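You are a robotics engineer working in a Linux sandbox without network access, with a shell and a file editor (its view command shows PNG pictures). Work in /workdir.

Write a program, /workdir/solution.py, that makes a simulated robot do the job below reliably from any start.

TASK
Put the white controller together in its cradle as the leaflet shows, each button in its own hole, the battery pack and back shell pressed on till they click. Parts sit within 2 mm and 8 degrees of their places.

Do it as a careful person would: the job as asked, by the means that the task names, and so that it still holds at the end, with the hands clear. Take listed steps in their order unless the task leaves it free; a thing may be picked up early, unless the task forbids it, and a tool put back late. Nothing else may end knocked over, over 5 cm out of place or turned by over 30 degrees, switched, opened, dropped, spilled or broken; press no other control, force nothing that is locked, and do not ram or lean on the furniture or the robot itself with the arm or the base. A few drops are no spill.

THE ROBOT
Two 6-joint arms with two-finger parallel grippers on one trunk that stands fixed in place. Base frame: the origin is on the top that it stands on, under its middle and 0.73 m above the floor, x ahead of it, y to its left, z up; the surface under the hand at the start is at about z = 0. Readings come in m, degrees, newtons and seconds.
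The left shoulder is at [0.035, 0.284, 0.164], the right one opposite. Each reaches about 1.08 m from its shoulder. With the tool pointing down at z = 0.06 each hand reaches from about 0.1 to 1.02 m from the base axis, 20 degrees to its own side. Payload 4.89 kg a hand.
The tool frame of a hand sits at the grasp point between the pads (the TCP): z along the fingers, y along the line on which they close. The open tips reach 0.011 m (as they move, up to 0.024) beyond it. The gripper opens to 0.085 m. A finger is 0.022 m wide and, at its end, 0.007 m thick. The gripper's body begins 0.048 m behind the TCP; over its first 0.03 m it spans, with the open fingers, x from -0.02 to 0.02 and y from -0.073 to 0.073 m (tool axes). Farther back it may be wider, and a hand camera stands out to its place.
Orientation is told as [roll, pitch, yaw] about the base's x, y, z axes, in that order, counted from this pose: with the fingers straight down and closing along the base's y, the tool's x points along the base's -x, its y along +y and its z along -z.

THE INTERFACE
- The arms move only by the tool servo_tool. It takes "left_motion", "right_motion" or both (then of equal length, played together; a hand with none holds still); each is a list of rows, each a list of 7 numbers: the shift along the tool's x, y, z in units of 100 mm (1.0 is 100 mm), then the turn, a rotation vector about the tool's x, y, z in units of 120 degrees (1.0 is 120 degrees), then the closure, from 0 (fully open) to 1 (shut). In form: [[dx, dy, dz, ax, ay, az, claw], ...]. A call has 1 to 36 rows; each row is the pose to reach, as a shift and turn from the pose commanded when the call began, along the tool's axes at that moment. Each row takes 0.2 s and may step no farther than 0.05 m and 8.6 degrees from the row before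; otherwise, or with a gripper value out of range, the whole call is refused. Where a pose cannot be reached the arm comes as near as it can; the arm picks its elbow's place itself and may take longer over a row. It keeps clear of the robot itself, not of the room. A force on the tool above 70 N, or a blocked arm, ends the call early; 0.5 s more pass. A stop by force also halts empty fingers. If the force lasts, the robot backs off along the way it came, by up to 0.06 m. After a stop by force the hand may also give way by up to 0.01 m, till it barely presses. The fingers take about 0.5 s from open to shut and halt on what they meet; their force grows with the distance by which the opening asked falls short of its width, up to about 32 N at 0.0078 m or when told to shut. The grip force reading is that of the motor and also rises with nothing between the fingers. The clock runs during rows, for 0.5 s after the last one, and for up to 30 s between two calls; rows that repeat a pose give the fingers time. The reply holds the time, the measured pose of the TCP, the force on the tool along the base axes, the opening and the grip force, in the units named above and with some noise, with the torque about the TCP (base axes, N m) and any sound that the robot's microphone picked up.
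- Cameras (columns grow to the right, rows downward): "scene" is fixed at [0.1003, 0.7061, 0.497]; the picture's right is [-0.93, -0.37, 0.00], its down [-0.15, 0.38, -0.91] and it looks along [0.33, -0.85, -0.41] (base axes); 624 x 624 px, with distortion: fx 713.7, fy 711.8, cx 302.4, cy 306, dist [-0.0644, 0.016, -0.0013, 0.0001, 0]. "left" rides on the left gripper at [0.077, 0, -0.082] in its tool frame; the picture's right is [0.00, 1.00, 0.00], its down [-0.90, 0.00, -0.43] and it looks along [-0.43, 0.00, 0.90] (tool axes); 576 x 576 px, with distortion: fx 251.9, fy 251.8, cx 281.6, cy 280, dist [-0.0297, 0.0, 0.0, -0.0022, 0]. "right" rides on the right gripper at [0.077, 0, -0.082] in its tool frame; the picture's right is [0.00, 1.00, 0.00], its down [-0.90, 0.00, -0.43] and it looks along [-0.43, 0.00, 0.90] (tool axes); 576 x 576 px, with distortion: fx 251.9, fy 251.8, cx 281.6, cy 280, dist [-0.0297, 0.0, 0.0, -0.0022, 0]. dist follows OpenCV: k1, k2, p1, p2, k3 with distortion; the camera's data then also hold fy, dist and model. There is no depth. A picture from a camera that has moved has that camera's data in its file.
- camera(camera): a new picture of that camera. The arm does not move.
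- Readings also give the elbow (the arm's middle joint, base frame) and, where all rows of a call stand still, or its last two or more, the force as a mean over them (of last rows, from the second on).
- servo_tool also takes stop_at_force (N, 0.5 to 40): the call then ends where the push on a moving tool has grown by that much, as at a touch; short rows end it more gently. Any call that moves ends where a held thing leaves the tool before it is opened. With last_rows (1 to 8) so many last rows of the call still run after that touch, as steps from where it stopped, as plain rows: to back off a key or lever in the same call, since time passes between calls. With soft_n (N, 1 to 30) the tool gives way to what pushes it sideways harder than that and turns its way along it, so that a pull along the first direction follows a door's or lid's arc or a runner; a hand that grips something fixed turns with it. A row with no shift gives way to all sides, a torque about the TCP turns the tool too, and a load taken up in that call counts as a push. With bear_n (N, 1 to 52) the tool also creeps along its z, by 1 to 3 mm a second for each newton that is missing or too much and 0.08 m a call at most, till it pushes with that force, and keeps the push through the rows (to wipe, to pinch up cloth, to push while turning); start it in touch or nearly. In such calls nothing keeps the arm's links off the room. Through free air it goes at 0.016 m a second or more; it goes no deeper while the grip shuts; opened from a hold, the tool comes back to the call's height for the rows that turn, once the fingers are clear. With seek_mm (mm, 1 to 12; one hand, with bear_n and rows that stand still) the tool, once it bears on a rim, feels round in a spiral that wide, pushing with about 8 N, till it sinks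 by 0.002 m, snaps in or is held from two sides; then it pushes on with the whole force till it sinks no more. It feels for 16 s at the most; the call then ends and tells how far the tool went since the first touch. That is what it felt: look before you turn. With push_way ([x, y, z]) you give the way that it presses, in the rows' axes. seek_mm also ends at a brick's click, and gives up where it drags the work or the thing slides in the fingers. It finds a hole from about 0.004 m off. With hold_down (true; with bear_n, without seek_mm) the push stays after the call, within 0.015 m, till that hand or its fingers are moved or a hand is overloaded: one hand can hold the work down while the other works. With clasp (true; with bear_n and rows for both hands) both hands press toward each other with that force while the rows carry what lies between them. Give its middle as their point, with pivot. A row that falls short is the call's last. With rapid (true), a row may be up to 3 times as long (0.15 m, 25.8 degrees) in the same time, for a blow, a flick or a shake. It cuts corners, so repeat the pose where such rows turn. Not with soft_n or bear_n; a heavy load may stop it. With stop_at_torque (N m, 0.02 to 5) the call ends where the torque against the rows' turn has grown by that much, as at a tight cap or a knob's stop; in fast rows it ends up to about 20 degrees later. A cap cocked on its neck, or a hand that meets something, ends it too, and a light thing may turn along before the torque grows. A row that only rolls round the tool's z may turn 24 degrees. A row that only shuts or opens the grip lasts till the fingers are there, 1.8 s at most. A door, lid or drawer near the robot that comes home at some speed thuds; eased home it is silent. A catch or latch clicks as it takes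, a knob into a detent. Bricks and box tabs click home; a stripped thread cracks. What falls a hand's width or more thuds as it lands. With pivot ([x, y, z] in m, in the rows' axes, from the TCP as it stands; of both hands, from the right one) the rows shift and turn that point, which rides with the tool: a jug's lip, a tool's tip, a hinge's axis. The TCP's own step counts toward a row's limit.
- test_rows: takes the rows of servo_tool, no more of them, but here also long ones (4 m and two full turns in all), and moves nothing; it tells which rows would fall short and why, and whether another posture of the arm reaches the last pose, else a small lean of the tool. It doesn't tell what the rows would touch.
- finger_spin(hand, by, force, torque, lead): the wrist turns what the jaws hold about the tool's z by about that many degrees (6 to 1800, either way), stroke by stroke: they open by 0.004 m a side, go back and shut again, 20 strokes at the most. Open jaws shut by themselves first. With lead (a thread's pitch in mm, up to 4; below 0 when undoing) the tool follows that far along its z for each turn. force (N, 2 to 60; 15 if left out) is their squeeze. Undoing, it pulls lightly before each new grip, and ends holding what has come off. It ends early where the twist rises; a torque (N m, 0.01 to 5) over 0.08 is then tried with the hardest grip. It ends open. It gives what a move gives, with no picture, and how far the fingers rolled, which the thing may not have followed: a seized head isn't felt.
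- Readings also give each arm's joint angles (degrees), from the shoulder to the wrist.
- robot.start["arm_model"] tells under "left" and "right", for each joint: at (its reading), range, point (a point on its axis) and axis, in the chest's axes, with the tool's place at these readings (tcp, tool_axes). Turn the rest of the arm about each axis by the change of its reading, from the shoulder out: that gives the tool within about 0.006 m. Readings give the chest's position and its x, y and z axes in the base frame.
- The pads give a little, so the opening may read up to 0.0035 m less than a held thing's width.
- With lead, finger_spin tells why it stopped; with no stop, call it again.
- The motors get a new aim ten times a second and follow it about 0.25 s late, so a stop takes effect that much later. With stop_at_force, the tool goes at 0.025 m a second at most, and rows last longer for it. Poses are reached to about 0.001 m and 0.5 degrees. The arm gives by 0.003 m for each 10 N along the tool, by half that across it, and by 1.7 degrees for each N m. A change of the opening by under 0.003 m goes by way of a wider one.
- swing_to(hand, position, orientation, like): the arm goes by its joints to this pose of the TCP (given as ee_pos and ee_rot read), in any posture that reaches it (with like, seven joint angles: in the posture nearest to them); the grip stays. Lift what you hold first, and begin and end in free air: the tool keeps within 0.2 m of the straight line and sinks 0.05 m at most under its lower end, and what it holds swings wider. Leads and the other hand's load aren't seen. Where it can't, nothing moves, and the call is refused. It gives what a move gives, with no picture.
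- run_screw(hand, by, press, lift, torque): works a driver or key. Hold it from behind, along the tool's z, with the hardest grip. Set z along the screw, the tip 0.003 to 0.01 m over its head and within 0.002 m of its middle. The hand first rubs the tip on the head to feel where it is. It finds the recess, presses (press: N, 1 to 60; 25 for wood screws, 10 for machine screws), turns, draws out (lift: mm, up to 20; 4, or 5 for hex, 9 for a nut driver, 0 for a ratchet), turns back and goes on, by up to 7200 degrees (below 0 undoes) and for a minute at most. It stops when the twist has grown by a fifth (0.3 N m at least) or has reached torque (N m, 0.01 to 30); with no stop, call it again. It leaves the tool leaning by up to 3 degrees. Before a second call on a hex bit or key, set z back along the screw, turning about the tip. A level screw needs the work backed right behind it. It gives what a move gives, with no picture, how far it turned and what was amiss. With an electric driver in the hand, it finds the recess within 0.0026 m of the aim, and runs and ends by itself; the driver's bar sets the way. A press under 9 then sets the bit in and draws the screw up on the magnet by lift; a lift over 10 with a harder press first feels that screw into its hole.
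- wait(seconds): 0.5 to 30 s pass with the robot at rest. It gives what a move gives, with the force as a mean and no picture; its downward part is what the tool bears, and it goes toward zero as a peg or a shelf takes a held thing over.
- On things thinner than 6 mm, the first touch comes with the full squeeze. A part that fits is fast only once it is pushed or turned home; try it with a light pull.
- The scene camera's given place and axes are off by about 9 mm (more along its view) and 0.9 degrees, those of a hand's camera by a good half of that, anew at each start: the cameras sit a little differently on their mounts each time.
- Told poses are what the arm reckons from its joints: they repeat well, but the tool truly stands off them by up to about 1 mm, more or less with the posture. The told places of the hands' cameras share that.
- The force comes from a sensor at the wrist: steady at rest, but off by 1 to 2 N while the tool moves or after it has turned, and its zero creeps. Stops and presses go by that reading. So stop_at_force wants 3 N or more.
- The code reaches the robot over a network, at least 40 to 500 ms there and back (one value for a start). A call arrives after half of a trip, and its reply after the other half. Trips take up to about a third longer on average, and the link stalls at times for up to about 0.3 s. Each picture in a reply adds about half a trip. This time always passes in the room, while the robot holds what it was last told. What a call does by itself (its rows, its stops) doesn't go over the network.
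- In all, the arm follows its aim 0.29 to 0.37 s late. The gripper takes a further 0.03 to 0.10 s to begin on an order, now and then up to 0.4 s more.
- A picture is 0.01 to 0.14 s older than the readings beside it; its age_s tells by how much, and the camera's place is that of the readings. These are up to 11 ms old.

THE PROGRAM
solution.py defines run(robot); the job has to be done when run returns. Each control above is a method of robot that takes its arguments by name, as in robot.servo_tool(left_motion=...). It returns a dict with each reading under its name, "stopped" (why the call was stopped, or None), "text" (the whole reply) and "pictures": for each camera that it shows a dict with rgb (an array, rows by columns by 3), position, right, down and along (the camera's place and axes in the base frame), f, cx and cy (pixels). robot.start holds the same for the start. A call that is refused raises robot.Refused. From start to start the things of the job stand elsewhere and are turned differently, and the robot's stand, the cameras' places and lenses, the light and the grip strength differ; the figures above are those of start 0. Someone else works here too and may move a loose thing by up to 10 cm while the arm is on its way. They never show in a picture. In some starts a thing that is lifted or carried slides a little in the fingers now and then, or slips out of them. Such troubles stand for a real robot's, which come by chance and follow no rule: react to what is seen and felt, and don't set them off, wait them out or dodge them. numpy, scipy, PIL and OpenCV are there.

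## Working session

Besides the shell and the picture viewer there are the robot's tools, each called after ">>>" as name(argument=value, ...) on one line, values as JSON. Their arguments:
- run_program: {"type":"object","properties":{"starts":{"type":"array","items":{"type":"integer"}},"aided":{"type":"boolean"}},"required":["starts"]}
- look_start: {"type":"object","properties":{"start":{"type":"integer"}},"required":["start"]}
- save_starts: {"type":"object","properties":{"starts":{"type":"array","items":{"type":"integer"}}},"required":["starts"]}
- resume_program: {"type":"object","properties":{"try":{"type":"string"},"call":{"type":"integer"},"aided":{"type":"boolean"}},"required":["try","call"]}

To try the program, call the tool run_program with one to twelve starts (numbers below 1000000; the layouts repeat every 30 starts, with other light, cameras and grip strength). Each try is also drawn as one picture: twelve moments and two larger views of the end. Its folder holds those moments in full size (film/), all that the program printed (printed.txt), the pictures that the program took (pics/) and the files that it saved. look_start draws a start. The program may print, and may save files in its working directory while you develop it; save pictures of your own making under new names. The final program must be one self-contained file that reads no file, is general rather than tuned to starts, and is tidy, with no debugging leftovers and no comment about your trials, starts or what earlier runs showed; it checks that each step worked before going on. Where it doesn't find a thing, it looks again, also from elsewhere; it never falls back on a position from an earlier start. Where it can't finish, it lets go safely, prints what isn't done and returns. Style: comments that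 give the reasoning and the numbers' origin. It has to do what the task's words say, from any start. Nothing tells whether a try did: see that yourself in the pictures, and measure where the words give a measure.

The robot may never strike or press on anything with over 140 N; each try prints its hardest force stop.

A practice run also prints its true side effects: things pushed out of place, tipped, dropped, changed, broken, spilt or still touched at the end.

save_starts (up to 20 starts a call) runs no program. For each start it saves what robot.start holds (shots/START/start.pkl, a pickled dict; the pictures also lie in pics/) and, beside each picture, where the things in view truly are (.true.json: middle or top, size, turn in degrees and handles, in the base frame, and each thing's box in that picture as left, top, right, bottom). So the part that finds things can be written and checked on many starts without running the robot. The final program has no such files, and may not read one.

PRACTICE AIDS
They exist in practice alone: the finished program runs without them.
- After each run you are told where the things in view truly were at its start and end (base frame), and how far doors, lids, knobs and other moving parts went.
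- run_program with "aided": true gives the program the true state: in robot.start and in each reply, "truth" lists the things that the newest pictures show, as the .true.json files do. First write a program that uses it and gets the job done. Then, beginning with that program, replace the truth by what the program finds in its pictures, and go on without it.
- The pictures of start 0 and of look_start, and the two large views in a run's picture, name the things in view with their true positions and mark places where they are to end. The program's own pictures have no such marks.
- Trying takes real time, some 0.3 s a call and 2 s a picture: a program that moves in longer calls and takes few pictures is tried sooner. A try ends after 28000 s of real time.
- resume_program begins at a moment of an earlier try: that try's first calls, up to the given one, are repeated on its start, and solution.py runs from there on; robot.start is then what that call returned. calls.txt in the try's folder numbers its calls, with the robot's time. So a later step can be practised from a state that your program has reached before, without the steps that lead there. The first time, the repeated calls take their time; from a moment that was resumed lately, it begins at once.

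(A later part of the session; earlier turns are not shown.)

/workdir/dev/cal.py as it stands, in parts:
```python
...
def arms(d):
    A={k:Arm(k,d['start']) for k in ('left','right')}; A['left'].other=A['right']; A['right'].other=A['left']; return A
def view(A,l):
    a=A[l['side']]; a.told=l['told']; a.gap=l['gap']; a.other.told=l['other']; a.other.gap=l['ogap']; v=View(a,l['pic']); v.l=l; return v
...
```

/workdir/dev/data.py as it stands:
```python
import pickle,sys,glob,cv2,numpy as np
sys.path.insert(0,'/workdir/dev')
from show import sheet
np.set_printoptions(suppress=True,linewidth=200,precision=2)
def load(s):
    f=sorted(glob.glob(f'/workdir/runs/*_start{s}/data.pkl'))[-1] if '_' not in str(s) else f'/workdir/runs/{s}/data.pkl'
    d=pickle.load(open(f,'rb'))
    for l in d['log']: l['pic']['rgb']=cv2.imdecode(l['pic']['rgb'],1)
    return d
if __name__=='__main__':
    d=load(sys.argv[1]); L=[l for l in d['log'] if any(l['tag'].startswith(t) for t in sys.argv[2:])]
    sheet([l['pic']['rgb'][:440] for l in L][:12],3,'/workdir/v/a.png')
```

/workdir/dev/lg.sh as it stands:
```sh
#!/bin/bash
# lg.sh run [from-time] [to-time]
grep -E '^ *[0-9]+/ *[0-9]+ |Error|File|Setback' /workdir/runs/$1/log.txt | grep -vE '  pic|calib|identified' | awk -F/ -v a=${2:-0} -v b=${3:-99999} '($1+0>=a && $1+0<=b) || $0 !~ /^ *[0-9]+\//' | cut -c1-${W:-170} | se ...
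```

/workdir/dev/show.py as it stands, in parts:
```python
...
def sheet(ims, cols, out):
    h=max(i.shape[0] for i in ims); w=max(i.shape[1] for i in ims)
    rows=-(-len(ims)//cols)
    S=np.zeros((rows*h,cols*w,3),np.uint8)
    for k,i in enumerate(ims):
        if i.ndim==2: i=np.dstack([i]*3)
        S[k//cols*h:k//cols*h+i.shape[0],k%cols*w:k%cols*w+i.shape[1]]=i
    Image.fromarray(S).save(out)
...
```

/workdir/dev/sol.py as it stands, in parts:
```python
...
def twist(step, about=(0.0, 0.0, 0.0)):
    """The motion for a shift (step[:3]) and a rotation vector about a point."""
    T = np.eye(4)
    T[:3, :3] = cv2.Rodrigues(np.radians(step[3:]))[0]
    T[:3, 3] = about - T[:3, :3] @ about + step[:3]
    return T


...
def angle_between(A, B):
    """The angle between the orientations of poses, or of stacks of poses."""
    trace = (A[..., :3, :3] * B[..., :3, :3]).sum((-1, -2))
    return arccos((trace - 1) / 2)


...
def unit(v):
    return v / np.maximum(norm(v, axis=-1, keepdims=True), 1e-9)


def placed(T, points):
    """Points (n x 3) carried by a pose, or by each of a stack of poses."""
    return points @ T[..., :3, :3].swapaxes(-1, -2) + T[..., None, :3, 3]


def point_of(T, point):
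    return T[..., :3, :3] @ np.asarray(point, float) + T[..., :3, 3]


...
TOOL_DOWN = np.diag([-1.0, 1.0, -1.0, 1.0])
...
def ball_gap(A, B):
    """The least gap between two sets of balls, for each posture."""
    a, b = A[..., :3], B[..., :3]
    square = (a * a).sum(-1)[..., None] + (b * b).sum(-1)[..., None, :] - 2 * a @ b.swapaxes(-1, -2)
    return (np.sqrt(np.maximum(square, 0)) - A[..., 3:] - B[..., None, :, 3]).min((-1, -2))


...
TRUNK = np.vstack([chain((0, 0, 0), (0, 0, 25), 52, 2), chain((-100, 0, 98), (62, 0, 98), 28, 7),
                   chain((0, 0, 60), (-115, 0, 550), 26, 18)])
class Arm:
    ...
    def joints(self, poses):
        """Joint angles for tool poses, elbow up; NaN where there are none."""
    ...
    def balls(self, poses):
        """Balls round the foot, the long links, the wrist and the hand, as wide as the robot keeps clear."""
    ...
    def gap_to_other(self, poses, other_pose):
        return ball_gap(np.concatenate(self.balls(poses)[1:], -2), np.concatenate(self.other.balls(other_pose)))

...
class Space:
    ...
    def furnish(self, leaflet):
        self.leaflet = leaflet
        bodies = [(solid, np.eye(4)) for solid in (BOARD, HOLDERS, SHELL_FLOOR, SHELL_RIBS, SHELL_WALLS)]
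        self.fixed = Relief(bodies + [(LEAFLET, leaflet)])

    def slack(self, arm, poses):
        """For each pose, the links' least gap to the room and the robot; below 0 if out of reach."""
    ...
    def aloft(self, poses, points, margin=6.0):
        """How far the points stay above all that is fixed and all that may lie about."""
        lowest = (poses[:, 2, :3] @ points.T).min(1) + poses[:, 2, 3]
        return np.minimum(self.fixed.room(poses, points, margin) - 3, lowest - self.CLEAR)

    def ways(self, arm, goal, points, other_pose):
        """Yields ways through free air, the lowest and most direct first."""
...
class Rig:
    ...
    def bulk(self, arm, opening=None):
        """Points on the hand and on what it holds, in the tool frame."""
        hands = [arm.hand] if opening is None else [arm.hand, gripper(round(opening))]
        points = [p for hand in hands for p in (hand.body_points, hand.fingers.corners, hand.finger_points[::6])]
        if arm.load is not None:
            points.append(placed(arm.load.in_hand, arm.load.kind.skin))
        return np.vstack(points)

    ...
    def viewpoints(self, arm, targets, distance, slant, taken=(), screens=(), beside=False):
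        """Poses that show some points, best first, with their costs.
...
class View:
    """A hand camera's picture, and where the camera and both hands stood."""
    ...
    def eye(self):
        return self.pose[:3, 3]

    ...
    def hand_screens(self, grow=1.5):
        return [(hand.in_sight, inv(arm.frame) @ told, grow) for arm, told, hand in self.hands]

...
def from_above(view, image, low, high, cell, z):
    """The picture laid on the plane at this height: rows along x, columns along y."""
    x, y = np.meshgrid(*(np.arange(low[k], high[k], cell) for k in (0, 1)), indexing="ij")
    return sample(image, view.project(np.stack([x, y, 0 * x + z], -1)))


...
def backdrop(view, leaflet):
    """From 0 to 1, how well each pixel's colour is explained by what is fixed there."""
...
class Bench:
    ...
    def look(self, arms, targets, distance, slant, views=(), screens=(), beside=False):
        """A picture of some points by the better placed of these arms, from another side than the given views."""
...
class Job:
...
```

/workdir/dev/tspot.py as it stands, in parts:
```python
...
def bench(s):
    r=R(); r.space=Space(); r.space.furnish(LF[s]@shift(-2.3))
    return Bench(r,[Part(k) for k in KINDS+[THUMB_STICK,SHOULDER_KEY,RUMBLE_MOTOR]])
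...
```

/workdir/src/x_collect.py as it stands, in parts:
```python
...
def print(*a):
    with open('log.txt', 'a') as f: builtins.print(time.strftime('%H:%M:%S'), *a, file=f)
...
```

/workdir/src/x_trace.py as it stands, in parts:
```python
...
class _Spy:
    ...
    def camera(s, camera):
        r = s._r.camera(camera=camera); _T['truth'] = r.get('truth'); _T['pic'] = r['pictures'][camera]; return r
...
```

```bash
cd /workdir; dev/lg.sh 011_start9; echo; dev/lg.sh 011_start14; tail -5 runs/011_start14/calls.txt | cut -c1-300; cd dev; cat > vw.py <<'E'
import pickle, sys, numpy as np, cv2
def records(run):
    out=[]
    with open(f'/workdir/runs/{run}/views.pkl','rb') as f:
        while True:
            try: out.append(pickle.load(f))
            except EOFError: return out
if __name__=='__main__':
    last={}
    for r in records(sys.argv[1]):
        for t in r['truth'] or []:
            if t['name'] in sys.argv[2:]:
                v=(tuple(t['centre']),t['yaw'],t.get('tilt'))
                if last.get(t['name'])!=v: print(r['n'],t['name'],v); last[t['name']]=v
E
python3 vw.py 011_start15 'green work board' 'front shell' 'battery pack' 'circuit board';  python3 vw.py 011_start19 'green work board' 'front shell' 'battery pack' 'circuit board'; grep -E 'pic (3[0-9]|2[89]) ' ../runs/011_start15/log.txt ../runs/011_start19/log.txt
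```

```text
 69/ 150 === advance thumb stick
 107/ 181 measured 2 score 0.03 rival 0.01 agree 0.01 thumb stick [-90.3 270.1 32.5] tilt 0 yaw -92 TRUE err [-20.7 -23. 4.6] tilt 0 yaw 47.0
 107/ 181 !!! SETBACK the thumb stick is not where it was seen
 107/ 181 === advance thumb stick
 117/ 195 measured 2 score 1.00 rival 0.28 agree 0.74 thumb stick [-69. 292.6 28.6] tilt 0 yaw -94 TRUE err [ 0.5 -0.4 0.6] tilt 0 yaw 47.0
 117/ 195 JUDGE thumb stick None [278.55 0. ]
 117/ 197 plan left w 11 costs 0.3 0.4 0.3 open 23 23 lean 0 0 seat 0
 122/ 201 recheck score 1.03 agree 0.83 [-0.04 0.09]
 125/ 203 lower [ 0.24 0.04 -0.24 0.23 -0.16 -0.11] [-0.8 0.1 0.4]
 126/ 205 shut 10.80 11.00 [-0.5 0.2 1.2]
 131/ 214 !!! SETBACK no camera can be brought to look at (-14, 16)
 131/ 214 === advance thumb stick
 138/ 226 gauged left 0.94 [-0.16 -0.01 -0.05]
 138/ 226 gauged right 0.97 [ 0.11 -0.14 -0.44]
 138/ 226 held thumb stick [0.97 0.97] doubt 0.21 moved [-0.22 -0.1 0.02 -0.18 1. 0.01] gap 10.8
 138/ 226 held thumb stick [-11.5 20.6 70.6] tilt 1 yaw -90 TRUE err [-0.3 -0.5 0.6] tilt 1 yaw 51.0
 144/ 236 gauged left 0.95 [-0.04 0.15 -0.01]
 144/ 236 gauged right 0.98 [ 0.23 -0.04 -0.13]
 144/ 236 held thumb stick [0.99 0.99] doubt 0.12 moved [-0.07 0.09 0.04 -0.02 -0.33 -0. ] gap 10.8
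 144/ 236 held thumb stick [-12.4 19.5 69.2] tilt 1 yaw -105 TRUE err [-0.3 -0.6 0.2] tilt 1 yaw 36.0
 148/ 240 lower [ 0.4 0.27 0.56 0.3 0.16 -0.21] [ 0. -0.1 0.1]
 152/ 246 lower [ 0.2 -0.63 1.06 -0.1 -0.04 0.29] [-0.3 0.5 2.8]
 156/ 254 gauged left 0.96 [ 0.11 0.26 -0.1 ]
 156/ 254 gauged right 0.98 [ 0.29 0.11 -0.12]
 156/ 254 check thumb stick score 1.02 doubt 0.16 agree 1.00 [-0.1 -0.47 0.74 0.02 0.54 0.19]
 156/ 254 check thumb stick [-12.1 19.5 31.1] tilt 1 yaw -105 TRUE err [0. 0.4 0.1] tilt 0 yaw 36.0
 156/ 254 JUDGE thumb stick 0 [0.88 0.54]
 156/ 254 === advance thumb stick
 172/ 270 measured 2 score 0.71 rival 0.27 agree 0.97 thumb stick [175.3 81.2 14.1] tilt 0 yaw -87 TRUE err [ 0.5 -0.2 0.1] tilt 0 yaw -10.0
 172/ 270 JUDGE thumb stick None [197.67 0. ]
 172/ 271 plan left w 11 costs 0.3 0.5 0.3 open 23 23 lean 0 0 seat 1
 175/ 274 recheck score 0.95 agree 0.98 [-0.77 0.08]
 179/ 277 lower [ 0.11 -0.45 0.15 -0.06 -0.36 0.14] [-0.5 -0.3 -0.1]
 180/ 278 shut 10.80 11.00 [-0.3 -0.2 0.8]
 185/ 287 !!! SETBACK no camera can be brought to look at (-16, -20)
 185/ 287 === advance thumb stick
 187/ 292 !!! SETBACK no camera can be brought to look at (-15, -20)
 187/ 292 === advance thumb stick
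 190/ 296 !!! SETBACK no camera can be brought to look at (-17, -20)
 190/ 296 === advance thumb stick
 192/ 302 !!! SETBACK no camera can be brought to look at (-16, -19)
 192/ 302 GIVE UP the thumb stick is not in place
 192/ 302 === advance cross pad
 195/ 306 !!! SETBACK no camera can be brought to look at (-38, -167)
 195/ 306 === advance cross pad
 198/ 311 !!! SETBACK no camera can be brought to look at (-37, -166)
 198/ 311 === advance cross pad
 200/ 315 !!! SETBACK no camera can be brought to look at (-38, -165)
 200/ 315 === advance cross pad
 202/ 319 !!! SETBACK no camera can be brought to look at (-38, -166)
 202/ 319 GIVE UP the cross pad is not in place
 202/ 319 === advance shoulder key
 204/ 325 !!! SETBACK no camera can be brought to look at (-37, -166)
 204/ 325 === advance shoulder key
 206/ 330 !!! SETBACK no camera can be brought to look at (-37, -166)
 206/ 330 === advance shoulder key
 208/ 335 !!! SETBACK no camera can be brought to look at (-37, -166)
 208/ 335 === advance shoulder key
 210/ 339 !!! SETBACK no camera can be brought to look at (-39, -166)
 210/ 339 GIVE UP the shoulder key is not in place
 210/ 339 === advance rumble motor
 213/ 344 !!! SETBACK no camera can be brought to look at (-38, -166)
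 213/ 344 === advance rumble motor
 215/ 349 !!! SETBACK no camera can be brought to look at (-38, -166)
 215/ 349 === advance rumble motor
 217/ 353 !!! SETBACK no camera can be brought to look at (-38, -166)
 217/ 353 === advance rumble motor
 219/ 357 !!! SETBACK no camera can be brought to look at (-37, -166)
 219/ 357 GIVE UP the rumble motor is not in place
 219/ 357 END

 50/ 71 stopped right stopped in row 9 (right hand): the arm was blocked; the commanded pose is now the measured [-1.1 5.1 -1.1]
 50/ 71 Traceback (most recent call last):
 File "solution.py", line 1939, in run
 File "solution.py", line 1539, in take_bearings
 File "solution.py", line 1546, in sweep
 File "solution.py", line 1501, in look
 File "solution.py", line 716, in travel
 File "solution.py", line 716, in <genexpr>
 File "solution.py", line 700, in go
 raise Setback(f"the {arm.side} arm ended {norm(miss[:3]):.0f} mm short: {reply['stopped']}")
<run_path>.Setback: the right arm ended 38 mm short: stopped in row 9 (right hand): the arm was blocked; the commanded pose is now the measured one
 50/ 71 END
31 45.5 s camera
32 47.5 s servo_tool
33 47.6 s camera
34 47.8 s test_rows
35 50.0 s servo_tool
0 circuit board ((0.397, -0.015, 0.029), -90.0, 0)
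0 battery pack ((0.134, -0.145, 0.005), -134.0, 0)
0 front shell ((0.266, -0.015, 0.041), -90.0, 0)
0 green work board ((0.305, -0.015, 0.019), -90.0, 0)
21 circuit board ((0.286, -0.014, 0.062), -90.0, 0)
23 circuit board ((0.285, -0.016, 0.051), -90.0, 0)
23 front shell ((0.267, -0.015, 0.041), -90.0, 0)
28 battery pack ((0.281, -0.014, 0.059), -90.0, 0)
29 battery pack ((0.282, -0.014, 0.059), -90.0, 0)
30 circuit board ((0.286, -0.016, 0.051), -89.0, 0)
30 battery pack ((0.28, -0.016, 0.052), -89.0, 0)
41 circuit board ((0.286, 0.083, 0.053), -93.0, 3)
41 battery pack ((0.281, 0.083, 0.055), -91.0, 6)
41 front shell ((0.267, 0.081, 0.044), -90.0, 3)
41 green work board ((0.305, 0.079, 0.019), -91.0, 0)
42 circuit board ((0.286, 0.083, 0.053), -92.0, 3)
42 battery pack ((0.28, 0.084, 0.056), -90.0, 6)
43 circuit board ((0.285, 0.084, 0.051), -91.0, 0)
43 battery pack ((0.279, 0.084, 0.053), -91.0, 0)
43 front shell ((0.266, 0.082, 0.041), -89.0, 0)
43 green work board ((0.305, 0.08, 0.019), -91.0, 0)
0 circuit board ((0.397, 0.035, 0.029), -90.0, 0)
0 battery pack ((0.193, -0.117, 0.019), 92.0, 0)
0 front shell ((0.266, 0.035, 0.041), -90.0, 0)
0 green work board ((0.305, 0.035, 0.019), -90.0, 0)
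21 circuit board ((0.286, 0.037, 0.062), -90.0, 0)
23 circuit board ((0.286, 0.034, 0.051), -90.0, 0)
23 front shell ((0.267, 0.035, 0.041), -90.0, 0)
28 battery pack ((0.281, 0.035, 0.06), 90.0, 0)
30 circuit board ((0.286, 0.035, 0.051), -90.0, 0)
30 battery pack ((0.28, 0.035, 0.052), 90.0, 0)
41 circuit board ((0.315, 0.133, 0.053), -94.0, 4)
41 battery pack ((0.31, 0.134, 0.055), 87.0, 4)
41 front shell ((0.297, 0.131, 0.044), -91.0, 4)
41 green work board ((0.334, 0.129, 0.019), -91.0, 0)
42 circuit board ((0.316, 0.134, 0.054), -93.0, 5)
42 battery pack ((0.31, 0.134, 0.055), 87.0, 5)
42 front shell ((0.297, 0.132, 0.045), -91.0, 5)
43 circuit board ((0.315, 0.134, 0.053), -92.0, 4)
43 battery pack ((0.31, 0.136, 0.057), 88.0, 9)
43 green work board ((0.334, 0.13, 0.019), -91.0, 0)
43 front shell ((0.296, 0.132, 0.044), -90.0, 4)
45 circuit board ((0.315, 0.135, 0.053), -92.0, 4)
45 battery pack ((0.309, 0.136, 0.057), 89.0, 8)
45 front shell ((0.296, 0.133, 0.044), -89.0, 4)
46 battery pack ((0.309, 0.136, 0.057), 89.0, 7)
47 circuit board ((0.314, 0.134, 0.052), -92.0, 2)
47 battery pack ((0.309, 0.136, 0.056), 89.0, 7)
47 front shell ((0.296, 0.132, 0.043), -89.0, 1)
48 circuit board ((0.315, 0.134, 0.052), -92.0, 2)
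48 front shell ((0.296, 0.132, 0.043), -89.0, 2)
../runs/011_start15/log.txt: 162/ 253   pic 28 right
../runs/011_start15/log.txt: 165/ 259   pic 29 left
../runs/011_start15/log.txt: 187/ 297   pic 30 right
../runs/011_start15/log.txt: 187/ 299   pic 31 left
../runs/011_start15/log.txt: 190/ 302   pic 32 right
../runs/011_start15/log.txt: 197/ 310   pic 33 right
../runs/011_start15/log.txt: 200/ 315   pic 34 right
../runs/011_start15/log.txt: 204/ 319   pic 35 right
../runs/011_start15/log.txt: 206/ 324   pic 36 right
../runs/011_start15/log.txt: 210/ 330   pic 37 right
../runs/011_start15/log.txt: 214/ 336   pic 38 right
../runs/011_start15/log.txt: 218/ 341   pic 39 right
../runs/011_start19/log.txt: 165/ 254   pic 28 right
../runs/011_start19/log.txt: 168/ 259   pic 29 left
../runs/011_start19/log.txt: 190/ 297   pic 30 right
../runs/011_start19/log.txt: 190/ 298   pic 31 left
../runs/011_start19/log.txt: 193/ 302   pic 32 right
../runs/011_start19/log.txt: 200/ 310   pic 33 left
../runs/011_start19/log.txt: 203/ 315   pic 34 left
../runs/011_start19/log.txt: 207/ 320   pic 35 left
../runs/011_start19/log.txt: 210/ 325   pic 36 left
../runs/011_start19/log.txt: 213/ 330   pic 37 left
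../runs/011_start19/log.txt: 217/ 336   pic 38 right
../runs/011_start19/log.txt: 221/ 341   pic 39 right
```

View /workdir/runs/011_start14/film.png

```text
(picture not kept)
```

```bash
cd /workdir; cat runs/011_start14/log.txt | head -30; cat dev/cal.py dev/fake.py dev/show.py
```

```text
  10/  11   pic 0 left
  10/  12   pic 1 right
  13/  19   pic 2 left
  13/  19 calib left 0.98 0.17 [330.2   90.92   0.1 ]
  16/  23   pic 3 left
  16/  23 calib left 0.94 0.42 [329.79  85.04   0.34]
  20/  29   pic 4 left
  20/  29 calib left 0.92 0.65 [329.83  84.74  -0.19]
  23/  35   pic 5 left
  23/  35 calib left 0.93 0.66 [329.99  84.93   0.33]
  32/  46   pic 6 right
  32/  46 calib right 0.97 0.25 [329.66  86.38   0.19]
  36/  51   pic 7 right
  36/  51 calib right 0.97 0.32 [329.78  84.74   0.13]
  39/  56   pic 8 right
  39/  57 calib right 0.94 0.41 [329.77  84.59   0.44]
  43/  61   pic 9 right
  43/  62 calib right 0.94 0.49 [329.89  84.69   0.18]
  45/  65   pic 10 right
  48/  69   pic 11 right
  50/  71   stopped right stopped in row 9 (right hand): the arm was blocked; the commanded pose is now the measured [-1.1  5.1 -1.1]
  50/  71 Traceback (most recent call last):
  File "solution.py", line 1939, in run
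    job = Job(_Spy(robot)); job.ATTEMPTS = 4; job.bench.take_bearings(); job.bench.take_bearings = lambda: None
                                              ~~~~~~~~~~~~~~~~~~~~~~~^^
  File "solution.py", line 1539, in take_bearings
    self.overview = self.sweep(self.NEAR) + [view.renewed() for view in first]
                    ~~~~~~~~~~^^^^^^^^^^^
  File "solution.py", line 1546, in sweep
    return [self.look([arm], (x, -y * arm.mirror[1, 1], 10), 250, slant)
from data import *
from sol import *
import time
STARTS=[0,1,2,3,4,10,11,12,13,16,18]
def arms(d):
    A={k:Arm(k,d['start']) for k in ('left','right')}; A['left'].other=A['right']; A['right'].other=A['left']; return A
def view(A,l):
    a=A[l['side']]; a.told=l['told']; a.gap=l['gap']; a.other.told=l['other']; a.other.gap=l['ogap']; v=View(a,l['pic']); v.l=l; return v
if __name__=='__main__':
  out={}
  for s in STARTS:
    d=load(s); A=arms(d); t=time.time()
    sp=[spot_shell(view(A,l)) for l in d['log'] if l['tag']=='first']
    F=max(sp,key=lambda x:x[0])[1]; c=np.array(d['truth']['circuit board'][0]['centre'])*1000-(117,0,29)
    print(s,[(round(float(x[0]),2),x[1][:3,3]-c) for x in sp],'%.1fs'%(time.time()-t))
    for a in A.values():
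        a.frame=F; S=[]; sh=[]
        for l in d['log']:
            if l['side']==a.side and l['tag'] in('calib',):
                v=view(A,l); share,info=gauge(v,24.); sh.append(round(float(share),2))
                if share>.7: S.append((v.told,v.pose,info)); r=calibrate(a,S)
        print('   ',a.side,sh,'rms %.2f'%r,difference(a.frame,shift(*c)),difference(a.mount,CAMERA_MOUNT), np.array([norm(point_of(inv(a.frame)@t@a.mount@inv(p),(0,0,40))-(0,0,40)) for t,p,_ in S]))
        out[s,a.side]=(a.frame,a.mount)
  pickle.dump(out,open('cal.pkl','wb'))
# kinematics-only stand-in for the robot, to catch errors before a real try
import sys,pickle,json,glob,time
sys.path.insert(0,'/workdir')
import numpy as np
from solution import *
import solution
np.set_printoptions(suppress=True,linewidth=200,precision=2)
class Fake:
    class Refused(Exception): pass
    def __init__(s,n):
        s.start=pickle.load(open(f'/workdir/shots/{n}/start.pkl','rb')); s.r=dict(s.start); s.t=0
        s.truth=[t for f in glob.glob(f'/workdir/shots/{n}/pics/*.true.json') for t in json.load(open(f))['things']]
        s.T={k:Arm(k,s.start).told for k in ('left','right')}
    def servo_tool(s,**k):
        for sd in s.T:
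            rows=k.get(sd+'_motion')
            if rows:
                assert len(rows)<=36
                P=[np.eye(4)]+[twist(np.array(r[:6])*(100,100,100,120,120,120)) for r in rows]
                for a,b in zip(P,P[1:]): d=difference(a,b); assert norm(d[:3])<=50 and norm(d[3:])<=8.6,d
                s.T[sd]=T=s.T[sd]@P[-1]; s.t+=.2*len(rows)+.5
                s.r[sd+'_ee_pos']=T[:3,3]/1000; s.r[sd+'_ee_rot']=Rotation.from_matrix((T@TOOL_DOWN)[:3,:3]).as_euler('xyz',degrees=True); s.r[sd+'_finger_gap']=.085*(1-rows[-1][6])
        return dict(s.r)
    def test_rows(s,**k): s.t+=.5; return dict(text="")
    def camera(s,camera): return dict(pictures={camera:s.start['pictures'][camera]},truth=s.truth)
if __name__=='__main__':
    for n in sys.argv[1:]:
        f=Fake(n)
        for sd in f.T: print(Arm(sd,f.start).joints(f.T[sd]),f.start[sd+'_joint angles'])
        solution.run(f); print('sim',f.t)
import sys, pickle, numpy as np, cv2
from PIL import Image
def load(f):
    if f.endswith('.pkl'):
        return list(pickle.load(open(f,'rb'))['pictures'].values())[0]['rgb']
    return np.array(Image.open(f).convert('RGB'))
def sheet(ims, cols, out):
    h=max(i.shape[0] for i in ims); w=max(i.shape[1] for i in ims)
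    rows=-(-len(ims)//cols)
    S=np.zeros((rows*h,cols*w,3),np.uint8)
    for k,i in enumerate(ims):
        if i.ndim==2: i=np.dstack([i]*3)
        S[k//cols*h:k//cols*h+i.shape[0],k%cols*w:k%cols*w+i.shape[1]]=i
    Image.fromarray(S).save(out)
if __name__=='__main__':
    import argparse
    a=argparse.ArgumentParser(); a.add_argument('out'); a.add_argument('files',nargs='+'); a.add_argument('-c',type=int,default=2); a.add_argument('-s',type=float,default=1); a.add_argument('-r',action='store_true'); a.add_argument('-b',type=int,nargs=4)
    a=a.parse_args(); ims=[]
    for f in a.files:
        i=load(f)
        if a.b: i=i[a.b[1]:a.b[3],a.b[0]:a.b[2]]
        if a.r: i=i[::-1,::-1]
        i=cv2.resize(i,None,fx=a.s,fy=a.s,interpolation=cv2.INTER_CUBIC)
        cv2.putText(i,f.split('/')[-1],(3,14),0,0.5,(255,255,0),1)
        ims.append(i)
    sheet(ims,a.c,a.out)
```

```bash
cd /workdir/dev; cat > st.py <<'E'
# rebuild the program's state from a run's views.pkl
import os; os.environ['OMP_NUM_THREADS']='1'
import pickle, sys, time, cv2, numpy as np
from vw import records
from sol import *
import sol
np.set_printoptions(suppress=True,linewidth=200,precision=2)
class Fake:
    class Refused(Exception): pass
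    def __init__(s,start): s.start=start; s.calls=[]; s.t=0
    def servo_tool(s,**k):
        r=dict(s.start); r['stopped']=None
        for a in s.arms:
            rows=k.get(a.side+'_motion'); T=a.told; gap=a.gap
            if rows:
                P=[T@twist(np.array(x[:6])*(100,100,100,120,120,120)) for x in rows]; s.calls.append((a,[inv(a.frame)@p for p in [T]+P])); T=P[-1]; s.t+=.2*len(rows)+.8
                if a.load is None: gap=85*(1-rows[-1][6])
            r[a.side+'_ee_pos']=T[:3,3]/1000; r[a.side+'_ee_rot']=Rotation.from_matrix((T@TOOL_DOWN)[:3,:3]).as_euler('xyz',degrees=True); r[a.side+'_finger_gap']=gap/1000
        return r
    def test_rows(s,**k): return dict(text='')
def picture(r):
    p=dict(r['pic']); p['rgb']=cv2.imdecode(p['rgb'],1); return p
def state(run,r,job=None):
    if job is None:
        f=Fake(pickle.load(open(f'/workdir/runs/{run}/start.pkl','rb'))); job=Job(f); f.arms=job.rig.arms
    for a in job.rig.arms:
        a.frame,a.mount,a.white=r['cal'][a.side]; a.told,a.gap=(r['told'],r['gap']) if a.side==r['side'] else (r['other'],r['ogap'])
        k=r['loads'][a.side]; a.load=None if k is None else job.bench.parts[k]
    for p,(pose,ih,seat) in zip(job.bench.parts,r['parts']): p.pose,p.in_hand,p.seat=pose,ih,seat
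    if r['leaflet'] is not None and (job.space.leaflet is None or not np.allclose(job.space.leaflet,r['leaflet'])): job.space.furnish(r['leaflet'])
    return job
def view_of(job,r):
    state(None,r,job); a=job.rig.arms[r['side']=='right']; v=View(a,picture(r)); v.r=r
    if job.space.leaflet is not None: v.backdrop=backdrop(v,job.space.leaflet)
    return v
def truth(r,name):
    F=inv(r['cal']['left'][0]); return [(point_of(F,np.array(t['centre'])*1000),t.get('tilt'),t['yaw']) for t in r['truth'] if t['name']==name]
E
cat > t1.py <<'E'
from st import *
R=records('011_start14'); job=state('011_start14',R[11]); job.bench.snap=lambda a:None
L,Rr=job.rig.arms
job.bench.look([Rr],(-70,-300,10),250,12)
for a,P in job.rig.robot.calls:
    P=np.array(P); print(a.side); print(np.c_[P[:,:3,3],a.joints(P),job.space.slack(a,P),a.gap_to_other(P,a.other.pose)])
E
python3 t1.py
```

```text
right
[[  95.53 -265.13  191.72    9.48   -4.5   116.54  105.06   79.97 -126.5    32.34  350.94]
 [  70.7  -264.83  185.53   13.58   -8.43  121.45  110.5    85.45 -119.22   29.93  341.71]
 [  45.47 -264.54  179.24   18.58  -11.68  125.88  115.23   91.63 -111.79   24.97  331.99]
 [  19.67 -264.23  172.81   24.59  -14.08  129.83  119.16   98.55 -104.24   18.12  323.86]
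 [  -6.6  -263.92  166.26   31.61  -15.35  133.12  121.88  106.1   -96.48   11.29  317.73]
 [ -33.12 -263.61  159.65   39.4   -15.32  135.62  122.94  113.95  -88.74    7.44  303.79]
 [ -59.22 -263.3   153.14   47.43  -14.01  137.13  121.76  121.42  -81.04    9.64  292.64]
 [ -84.02 -263.01  146.96   55.04  -11.66  137.58  118.12  127.76  -73.77   19.3   267.12]
 [-107.27 -262.73  141.16   61.88   -8.57  137.07  112.38  132.6   -66.88   14.84  237.59]
 [-107.27 -262.73  141.16   61.88   -8.57  137.07  112.38  132.6   -66.88   14.84  237.59]]
```

```bash
cd /workdir/dev; cat >> t1.py <<'E'
foot,links,wrist,hand=a.balls(P)
for nm,A,B in (('hand-foot',hand,foot),('hand-links',hand,links),('wrist',wrist,np.concatenate([foot,links[:,:17]],1))):
    g=norm(A[:,:,None,:3]-B[:,None,:,:3],axis=-1)-A[:,:,None,3]-B[:,None,:,3]
    print(nm,[(round(float(x.min())),*map(int,np.unravel_index(x.argmin(),x.shape))) for x in g])
print(P[:,:3,2], angle_between(P[1:],P[:-1]))
E
python3 t1.py | tail -15; ls ../runs/011_start14 ../runs/011_start14/film; grep -h "blocked" -r ../runs/*/printed.txt ../runs/*/log.txt | cut -c1-200 | head
```

```text
 [-107.27 -262.73  141.16   61.88   -8.57  137.07  112.38  132.6   -66.88   14.84  237.59]
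 [-107.27 -262.73  141.16   61.88   -8.57  137.07  112.38  132.6   -66.88   14.84  237.59]]
hand-foot [(306, 13, 4), (284, 13, 4), (263, 13, 4), (241, 9, 4), (221, 9, 4), (203, 9, 4), (187, 13, 4), (172, 13, 4), (160, 13, 4), (160, 13, 4)]
hand-links [(70, 0, 32), (71, 0, 32), (72, 0, 32), (71, 1, 32), (68, 1, 32), (62, 14, 32), (44, 15, 32), (28, 15, 32), (15, 15, 32), (15, 15, 32)]
wrist [(240, 5, 16), (224, 5, 16), (207, 5, 15), (191, 5, 15), (175, 5, 14), (163, 5, 14), (156, 5, 14), (154, 5, 14), (157, 5, 14), (157, 5, 14)]
[[-0.15  0.15 -0.98]
 [-0.06  0.07 -1.  ]
 [ 0.03 -0.02 -1.  ]
 [ 0.12 -0.11 -0.99]
 [ 0.2  -0.2  -0.96]
 [ 0.29 -0.29 -0.91]
 [ 0.37 -0.37 -0.85]
 [ 0.44 -0.44 -0.78]
 [ 0.5  -0.5  -0.71]
 [ 0.5  -0.5  -0.71]] [7.49 7.49 7.49 7.49 7.48 7.47 7.48 7.48 0.  ]
../runs/011_start14:
calls.txt
film
film.png
log.txt
pics
printed.txt
solution.py
start.pkl
views.pkl

../runs/011_start14/film:
00_0s.png
01_6s.png
02_6s.png
03_13s.png
04_19s.png
05_29s.png
06_29s.png
07_36s.png
08_43s.png
09_50s.png
10_50s.png
11_50s.png
left t=213.6 real 2.8 p [0.3269 0.043  0.0958] err [19.9  1.  51.3] [ 0.3 -0.1 -0.2] F [ 1.  -4.2  1.1] gap 0.0197 stop stopped in row 7 (left hand): the arm was blocked (hand on something outside); t
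!! ['time_s: 213.6', "left joints allow a turn about the tool's z of: [210.0, -170.0]", 'the left forearm leant on something, up to 92 N', 'hardest press of base, trunk or arm so far: 58 N', 'stops so
left t=236.8 real 2.8 p [0.3387 0.0321 0.1518] err [ 31.7  -9.9 107. ] [ 0.1 -0.2  0.1] F [ 0.5 -4.2  0.4] gap 0.0175 stop stopped in row 6 (left hand): the arm was blocked (forearm on something outsi
!! ['time_s: 236.8', "left joints allow a turn about the tool's z of: [250.0, -120.0]", 'the left forearm leant on something, up to 73 N', 'hardest press of base, trunk or arm so far: 61 N', 'stops so
left t=239.4 real 1.1 p [0.3371 0.0327 0.1504] err [30.1 -9.3 30.4] [ 0.1 -0.4  0.1] F [ 0.8 -4.9 -0.5] gap 0.0197 stop stopped in row 2 (left hand): the arm was blocked (forearm on something outside)
!! ['time_s: 239.4', "left hand out of reach, approached as far as the arm can: row 2 (row 2: the arm would meet the robot's body; short by 0.008 m and 0.0 degrees)", "left joints allow a turn about t
<run_path>.Setback: the right arm ended 38 mm short: stopped in row 9 (right hand): the arm was blocked; the commanded pose is now the measured one
  50/  71   stopped right stopped in row 9 (right hand): the arm was blocked; the commanded pose is now the measured [-1.1  5.1 -1.1]
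<run_path>.Setback: the right arm ended 38 mm short: stopped in row 9 (right hand): the arm was blocked; the commanded pose is now the measured one
```

```bash
cd /workdir/dev; cat >> t1.py <<'E'
moving=np.concatenate([links,wrist,hand],1)
trunk = np.c_[placed(inv(a.frame), TRUNK[:, :3]), TRUNK[:, 3]]
print(a.shoulder,'trunk',ball_gap(moving,trunk),'wall',565+(moving[:,24:,1]-moving[:,24:,3]).min(1), 565+(moving[:,:,1]-moving[:,:,3]).min(1))
print(job.space.aloft(P,job.rig.bulk(a)))
E
python3 t1.py | tail -2; python3 show.py /tmp/a.png ../runs/011_start14/film/11_50s.png ../runs/011_start14/film/08_43s.png
```

```text
[  60. -420.  164.] trunk [174.74 175.4  177.14 181.37 188.93 200.19 169.96 134.36  90.89  90.89] wall [32.34 29.93 24.97 18.12 11.29  7.44  9.64 19.3  35.96 35.96] [-21.3  -21.3  -30.6  -46.2  -62.13 -74.46 -78.95 -73.6  -59.09 -59.09]
[124.82 119.75 113.65 105.48  97.19  89.24  82.24  76.82  73.02  73.02]
```

View /tmp/a.png

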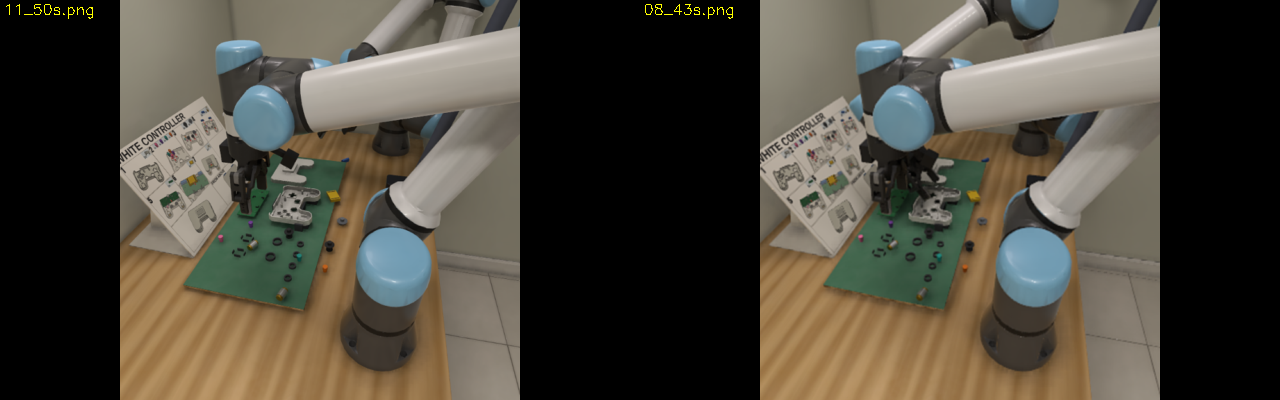

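```bash
cd /workdir; cat > solution.py <<'E'
def run(robot):
    print(robot.start['text'])
    robot.camera(camera='scene')
E
```

```text
(no output)
```

>>> resume_program(try="011_start14", call=35)

```text
start 14: the program ran to its end; ended at 50 s after 1 calls; force stops 0; side effects: none; picture: runs/012_start14/film.png
truly, at the start (base frame, m): orange button middle [0.194, 0.281, 0.009], turned -164.0 degrees; teal button middle [0.259, 0.273, 0.023], turned 104.0 degrees; purple button middle [0.418, 0.183, 0.023], turned 132.0 degrees; pink button middle [0.472, 0.254, 0.023], turned 107.0 degrees; thumb stick middle [0.306, 0.198, 0.028], turned -48.0 degrees; thumb stick middle [0.197, 0.207, 0.014], turned -21.0 degrees; cross pad middle [0.181, 0.094, 0.009], turned 162.0 degrees; rumble motor middle [0.268, 0.384, 0.023], turned -15.0 degrees; rumble motor middle [0.384, 0.257, 0.023], turned -22.0 degrees; shoulder key middle [0.477, -0.088, 0.02], turned -90.0 degrees; shoulder key middle [0.221, -0.259, 0.006], turned 50.0 degrees; circuit board middle [0.447, 0.085, 0.029], turned -90.0 degrees; battery pack middle [0.224, -0.005, 0.019], turned 118.0 degrees; back shell middle [0.382, -0.12, 0.026], turned -90.0 degrees; controller leaflet middle [0.616, 0.105, 0.133], turned -90.0 degrees; front shell middle [0.316, 0.085, 0.041], turned -90.0 degrees
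truly, at the end (base frame, m): orange button middle [0.194, 0.281, 0.009], turned -164.0 degrees; teal button middle [0.259, 0.273, 0.023], turned 104.0 degrees; purple button middle [0.418, 0.183, 0.023], turned 132.0 degrees; pink button middle [0.472, 0.254, 0.023], turned 107.0 degrees; thumb stick middle [0.306, 0.198, 0.028], turned -48.0 degrees; thumb stick middle [0.197, 0.207, 0.014], turned -21.0 degrees; cross pad middle [0.181, 0.094, 0.009], turned 162.0 degrees; rumble motor middle [0.268, 0.384, 0.023], turned -15.0 degrees; rumble motor middle [0.384, 0.257, 0.023], turned -22.0 degrees; shoulder key middle [0.477, -0.088, 0.02], turned -90.0 degrees; shoulder key middle [0.221, -0.259, 0.006], turned 50.0 degrees; circuit board middle [0.447, 0.085, 0.029], turned -90.0 degrees; battery pack middle [0.224, -0.005, 0.019], turned 118.0 degrees; back shell middle [0.382, -0.12, 0.026], turned -90.0 degrees; front shell middle [0.316, 0.085, 0.041], turned -90.0 degrees; green work board middle [0.355, 0.085, 0.019], turned -90.0 degrees
time_s: 50.0
left_ee_pos: [0.349, 0.2859, 0.1997]
left_ee_rot: [0.2, -0.1, -0.1]
left_contact_force: [0.3, 1.0, 0.2]
left_wrist_torque: [-0.13, 0.05, 0.0]
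left_finger_gap: 0.0853
left_gripper_force: 0.0
left_joint angles: [0.1, -26.4, 0.0, 131.6, 105.3, 90.2, 0.1]
left_elbow: [-0.1289, 0.4131, 0.5451]
right_ee_pos: [0.2602, -0.1783, 0.1508]
right_ee_rot: [-3.1, 34.3, 129.3]
right_contact_force: [-1.1, 5.1, -1.1]
right_wrist_torque: [-0.66, -0.2, -0.28]
right_finger_gap: 0.0853
right_gripper_force: 0.1
right_joint angles: [50.8, -13.0, 0.0, 137.2, 120.2, 124.2, -78.2]
right_elbow: [-0.006, -0.49, 0.5781]
right joints allow a turn about the tool's z of: [250.0, -90.0]
the right forearm leant on something, up to 36 N
chest position: [-0.0001, 0.0002, 0.1638]
chest axes: [[1.0, 0.0, 0.0], [0.0, 1.0, -0.0001], [0.0, 0.0001, 1.0]]
stops so far: 1
stopped in row 9 (right hand): the arm was blocked; the commanded pose is now the measured one
```

```bash
cd /workdir/dev; cat > t2.py <<'E'
from cal import *
from show import sheet
C=pickle.load(open('cal.pkl','rb'))
ims=[]
for s in [0,1,2,3,4,10,11,12,13,16,18]:
    d=load(s); A=arms(d)
    for k,a in A.items(): a.frame,a.mount=C[s,k]
    acc=0;w=0
    for l in d['log']:
        v=view(A,l)
        if v.eye[2]<200: continue
        m=np.pad((~v.behind_hands)[1:-1,1:-1],1).astype(np.float32)
        args=((-450,-850),(600,850),5.0,0.0)
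        x,y=np.meshgrid(np.arange(-450,600,5.),np.arange(-850,850,5.),indexing='ij')
        ww=from_above(v,m,*args)/((x-v.eye[0])**2+(y-v.eye[1])**2+200**2)**3*1e15
        acc=acc+from_above(v,v.rgb,*args)*ww[...,None]; w=w+ww
    im=(acc/(w[...,None]+1e-12)).astype(np.uint8).copy()
    for yy in (-600,-500): im[::4,(yy+850)//5]=(255,0,0)
    for xx in (400,): im[(xx+450)//5,::4]=(255,0,0)
    im=np.ascontiguousarray(im[::-1,::-1]); cv2.putText(im,'%d %s'%(s,A['left'].frame[:2,3].round()),(3,14),0,.45,(255,255,0)); ims.append(im)
sheet(ims,3,'/tmp/a.png')
E
python3 t2.py
```

```text
(no output)
```

View /tmp/a.png

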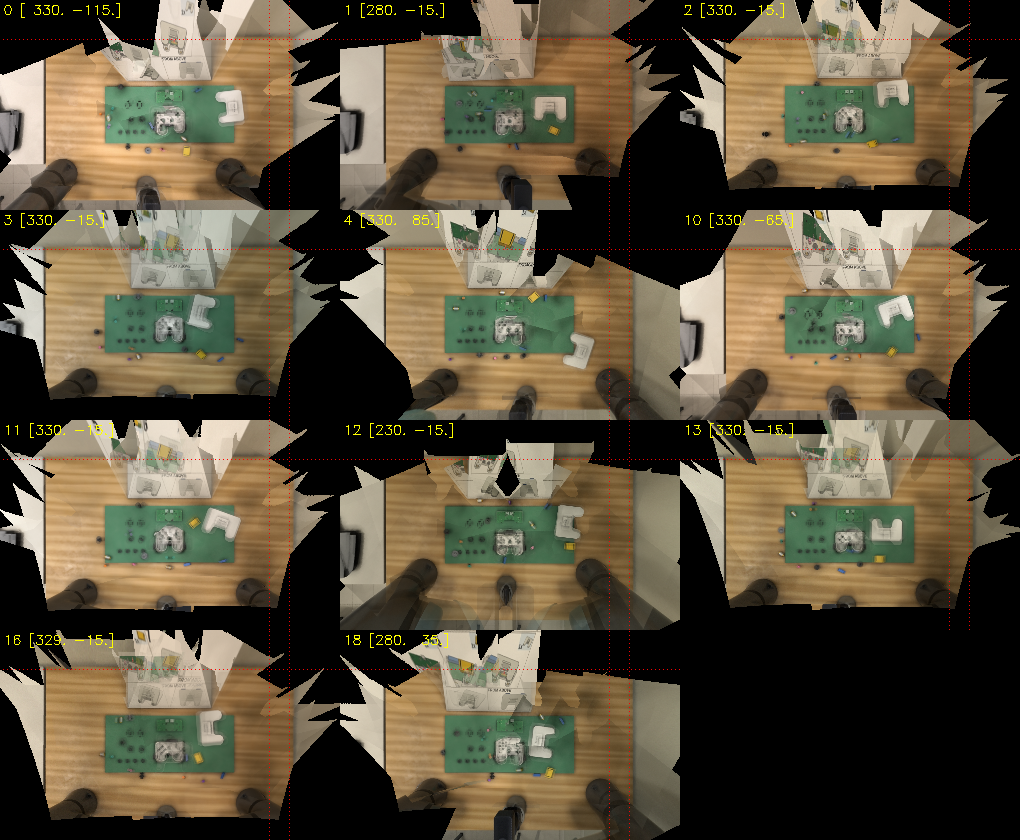

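```bash
cd /workdir/dev; grep -B1 "no camera" ../runs/011_start9/log.txt | head -8; cat > t1.py <<'E'
from st import *
R=records('011_start9'); 
for n in map(int,sys.argv[1:]):
    job=state('011_start9',R[n]); v=view_of(job,R[n])
    L,Rr=job.rig.arms; print(L.pose[:3],Rr.pose[:3,3],Rr.joints(Rr.pose), L.gap_to_other(L.pose[None],Rr.pose))
    low=point_of(L.pose@L.load.in_hand,(0,0,7))[None]
    P,c=job.rig.viewpoints(Rr,low,140,58,[unit(v.eye-low[0])],v.hand_screens()[:1],True)
    print(len(P),c[:16:4],P[:16:4,:3,3], Rr.joints(P[:16:4]))
    for T in P[:16:4]: print(len(list(islice(job.space.ways(Rr,T,job.rig.bulk(Rr,85),L.pose),1))))
E
python3 t1.py 24 35
```

```text
 131/ 213   pic 24 left
 131/ 214 !!! SETBACK no camera can be brought to look at (-14, 16)
--
 185/ 287   pic 34 left
 185/ 287 !!! SETBACK no camera can be brought to look at (-16, -20)
--
 187/ 291   pic 35 left
 187/ 292 !!! SETBACK no camera can be brought to look at (-15, -20)
[[ -0.97  -0.26   0.   -11.11]
 [ -0.26   0.97  -0.    19.56]
 [ -0.    -0.    -1.   101.38]] [-128.68 -126.87  173.95] [ 15.33 -45.94 142.35  96.32  90.03 165.33] [42.69]
4 [4.28] [[  26.26 -120.56   88.44]] [[-19.83  -6.65 141.65 105.16  54.6   45.29]]
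1
[[  1.     0.01   0.01 -11.55]
 [  0.01  -1.    -0.   -20.75]
 [  0.01   0.    -1.   100.58]] [  58.28 -172.61  539.25] [ -0.48 -14.4   72.79  58.3   89.7   -0.38] [163.9]
6 [3.86 3.9 ] [[-105.2   -45.54  170.48]
 [-105.2     4.82  170.48]] [[ 46.05 -34.92 155.51 152.53 107.56  25.83]
 [ 62.75 -13.38 138.76 134.26 125.03  74.78]]
0
0
```

```bash
cd /workdir; cat > solution.py <<'E'
import numpy as np
def run(robot):
    last=[robot.start]
    def go(rows,tag,**k):
        r=robot.servo_tool(right_motion=[[*(np.array(x[:3])/100),*(np.array(x[3:])/120),0] for x in rows],**k)
        print(tag,np.round((np.array(r['right_ee_pos'])-last[0]['right_ee_pos'])*1000*(-1,1,-1),1),np.round((np.array(r['right_ee_rot'])-last[0]['right_ee_rot'])*(-1,1,-1),1)); last[0]=r
    go([[0]*6]*3,'zero')
    for d in (.3,.45,.55,.8,1.3,1.6,-2.4,-10.4,10.6): go([[d,d,d,0,0,0]]*3,d)
    for a in (.15,.3,.6,.8,-1.7): go([[0,0,0,a,0,a]]*3,'a%s'%a)
    go([[0,0,0,0,0,.5]]*3,'piv x40',pivot=[.04,0,0]); go([[0,0,0,0,0,-.5]]*3,'piv y23',pivot=[0,.023,0])
    go([[0,0,5,0,0,.5]]*3,'piv x40 force',pivot=[.04,0,0],stop_at_force=6)
    go([[.4,.4,5.4,0,0,0]]*3,'piv0',pivot=[0,0,0.01])
    go([[.4,.4,5.4,0,0,0]]*3,'force',stop_at_force=6)
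    go([[0,0,0,.5,0,0]]*3,'pivz',pivot=[0,0,0.04])
E
```

```text
(no output)
```

>>> run_program(starts=[0], aided=true)

```text
start 0: the program ran to its end; ended at 28 s after 21 calls; force stops 0; side effects: none; picture: runs/013_start0/film.png
truly, at the start (base frame, m): orange button middle [0.357, 0.227, 0.009], turned 145.0 degrees; teal button middle [0.381, 0.17, 0.023], turned -12.0 degrees; purple button middle [0.298, 0.188, 0.023], turned 73.0 degrees; pink button middle [0.183, -0.077, 0.009], turned 27.0 degrees; thumb stick middle [0.199, 0.093, 0.011], turned -103.0 degrees; thumb stick middle [0.493, 0.13, 0.028], turned -138.0 degrees; cross pad middle [0.178, -0.006, 0.009], turned 103.0 degrees; rumble motor middle [0.337, 0.189, 0.023], turned 109.0 degrees; rumble motor middle [0.231, -0.19, 0.023], turned -35.0 degrees; shoulder key middle [0.3, -0.018, 0.02], turned -152.0 degrees; shoulder key middle [0.471, -0.255, 0.02], turned 116.0 degrees; circuit board middle [0.447, -0.115, 0.029], turned -90.0 degrees; battery pack middle [0.172, -0.201, 0.005], turned -5.0 degrees; back shell middle [0.388, -0.413, 0.026], turned -173.0 degrees; controller leaflet middle [0.618, -0.115, 0.133], turned -90.0 degrees
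truly, at the end (base frame, m): orange button middle [0.357, 0.227, 0.009], turned 145.0 degrees; teal button middle [0.381, 0.17, 0.023], turned -12.0 degrees; purple button middle [0.298, 0.188, 0.023], turned 73.0 degrees; pink button middle [0.183, -0.077, 0.009], turned 27.0 degrees; thumb stick middle [0.199, 0.093, 0.011], turned -103.0 degrees; thumb stick middle [0.493, 0.13, 0.028], turned -138.0 degrees; cross pad middle [0.178, -0.006, 0.009], turned 103.0 degrees; rumble motor middle [0.337, 0.189, 0.023], turned 109.0 degrees; rumble motor middle [0.231, -0.19, 0.023], turned -35.0 degrees; shoulder key middle [0.3, -0.018, 0.02], turned -152.0 degrees; shoulder key middle [0.471, -0.255, 0.02], turned 116.0 degrees; circuit board middle [0.447, -0.115, 0.029], turned -90.0 degrees; battery pack middle [0.172, -0.201, 0.005], turned -5.0 degrees; back shell middle [0.388, -0.413, 0.026], turned -173.0 degrees; controller leaflet middle [0.618, -0.115, 0.133], turned -90.0 degrees
zero [ 0.2 -0.2 -0. ] [-0.  0. -0.]
0.3 [-0.  0. -0.] [-0.  0. -0.]
0.45 [0.2 0.9 0.9] [-0.  0. -0.]
0.55 [1.3 0.7 0.2] [-0.  0. -0.]
0.8 [0.5 0.7 1. ] [-0.  0. -0.]
1.3 [1.5 1.4 1. ] [-0.  0. -0.]
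1.6 [1.8 1.3 2.2] [-0.  0. -0.]
-2.4 [-2.3 -2.7 -2.2] [-0.  0. -0.]
-10.4 [-10.9 -10.5 -10.6] [-0.  0. -0.]
10.6 [11.  11.  10.3] [-0.  0. -0.]
a0.15 [-0.1 -0.1  0.1] [-0.  0. -0.]
a0.3 [-0.   0.1 -0. ] [ 0.5 -0.2  0.5]
a0.6 [-0.   0.1 -0. ] [0.6 0.3 0.5]
a0.8 [-0.   0.1  0.1] [ 0.6 -0.2  0.9]
a-1.7 [-0.  -0.3 -0.1] [-1.6  0.1 -1.5]
piv x40 [-0.   0.   0.1] [-0.  0. -0.]
piv y23 [-0.  0. -0.] [-0.  0. -0.]
piv x40 force [-0.1 -0.6  5.1] [-0.  0. -0.]
piv0 [-0.2  0.1  4.9] [-0.  0. -0.]
force [0.2 0.8 5.9] [-0.  0. -0.]
pivz [ 0.1  0.1 -0. ] [ 0.5 -0.2  0.5]
```

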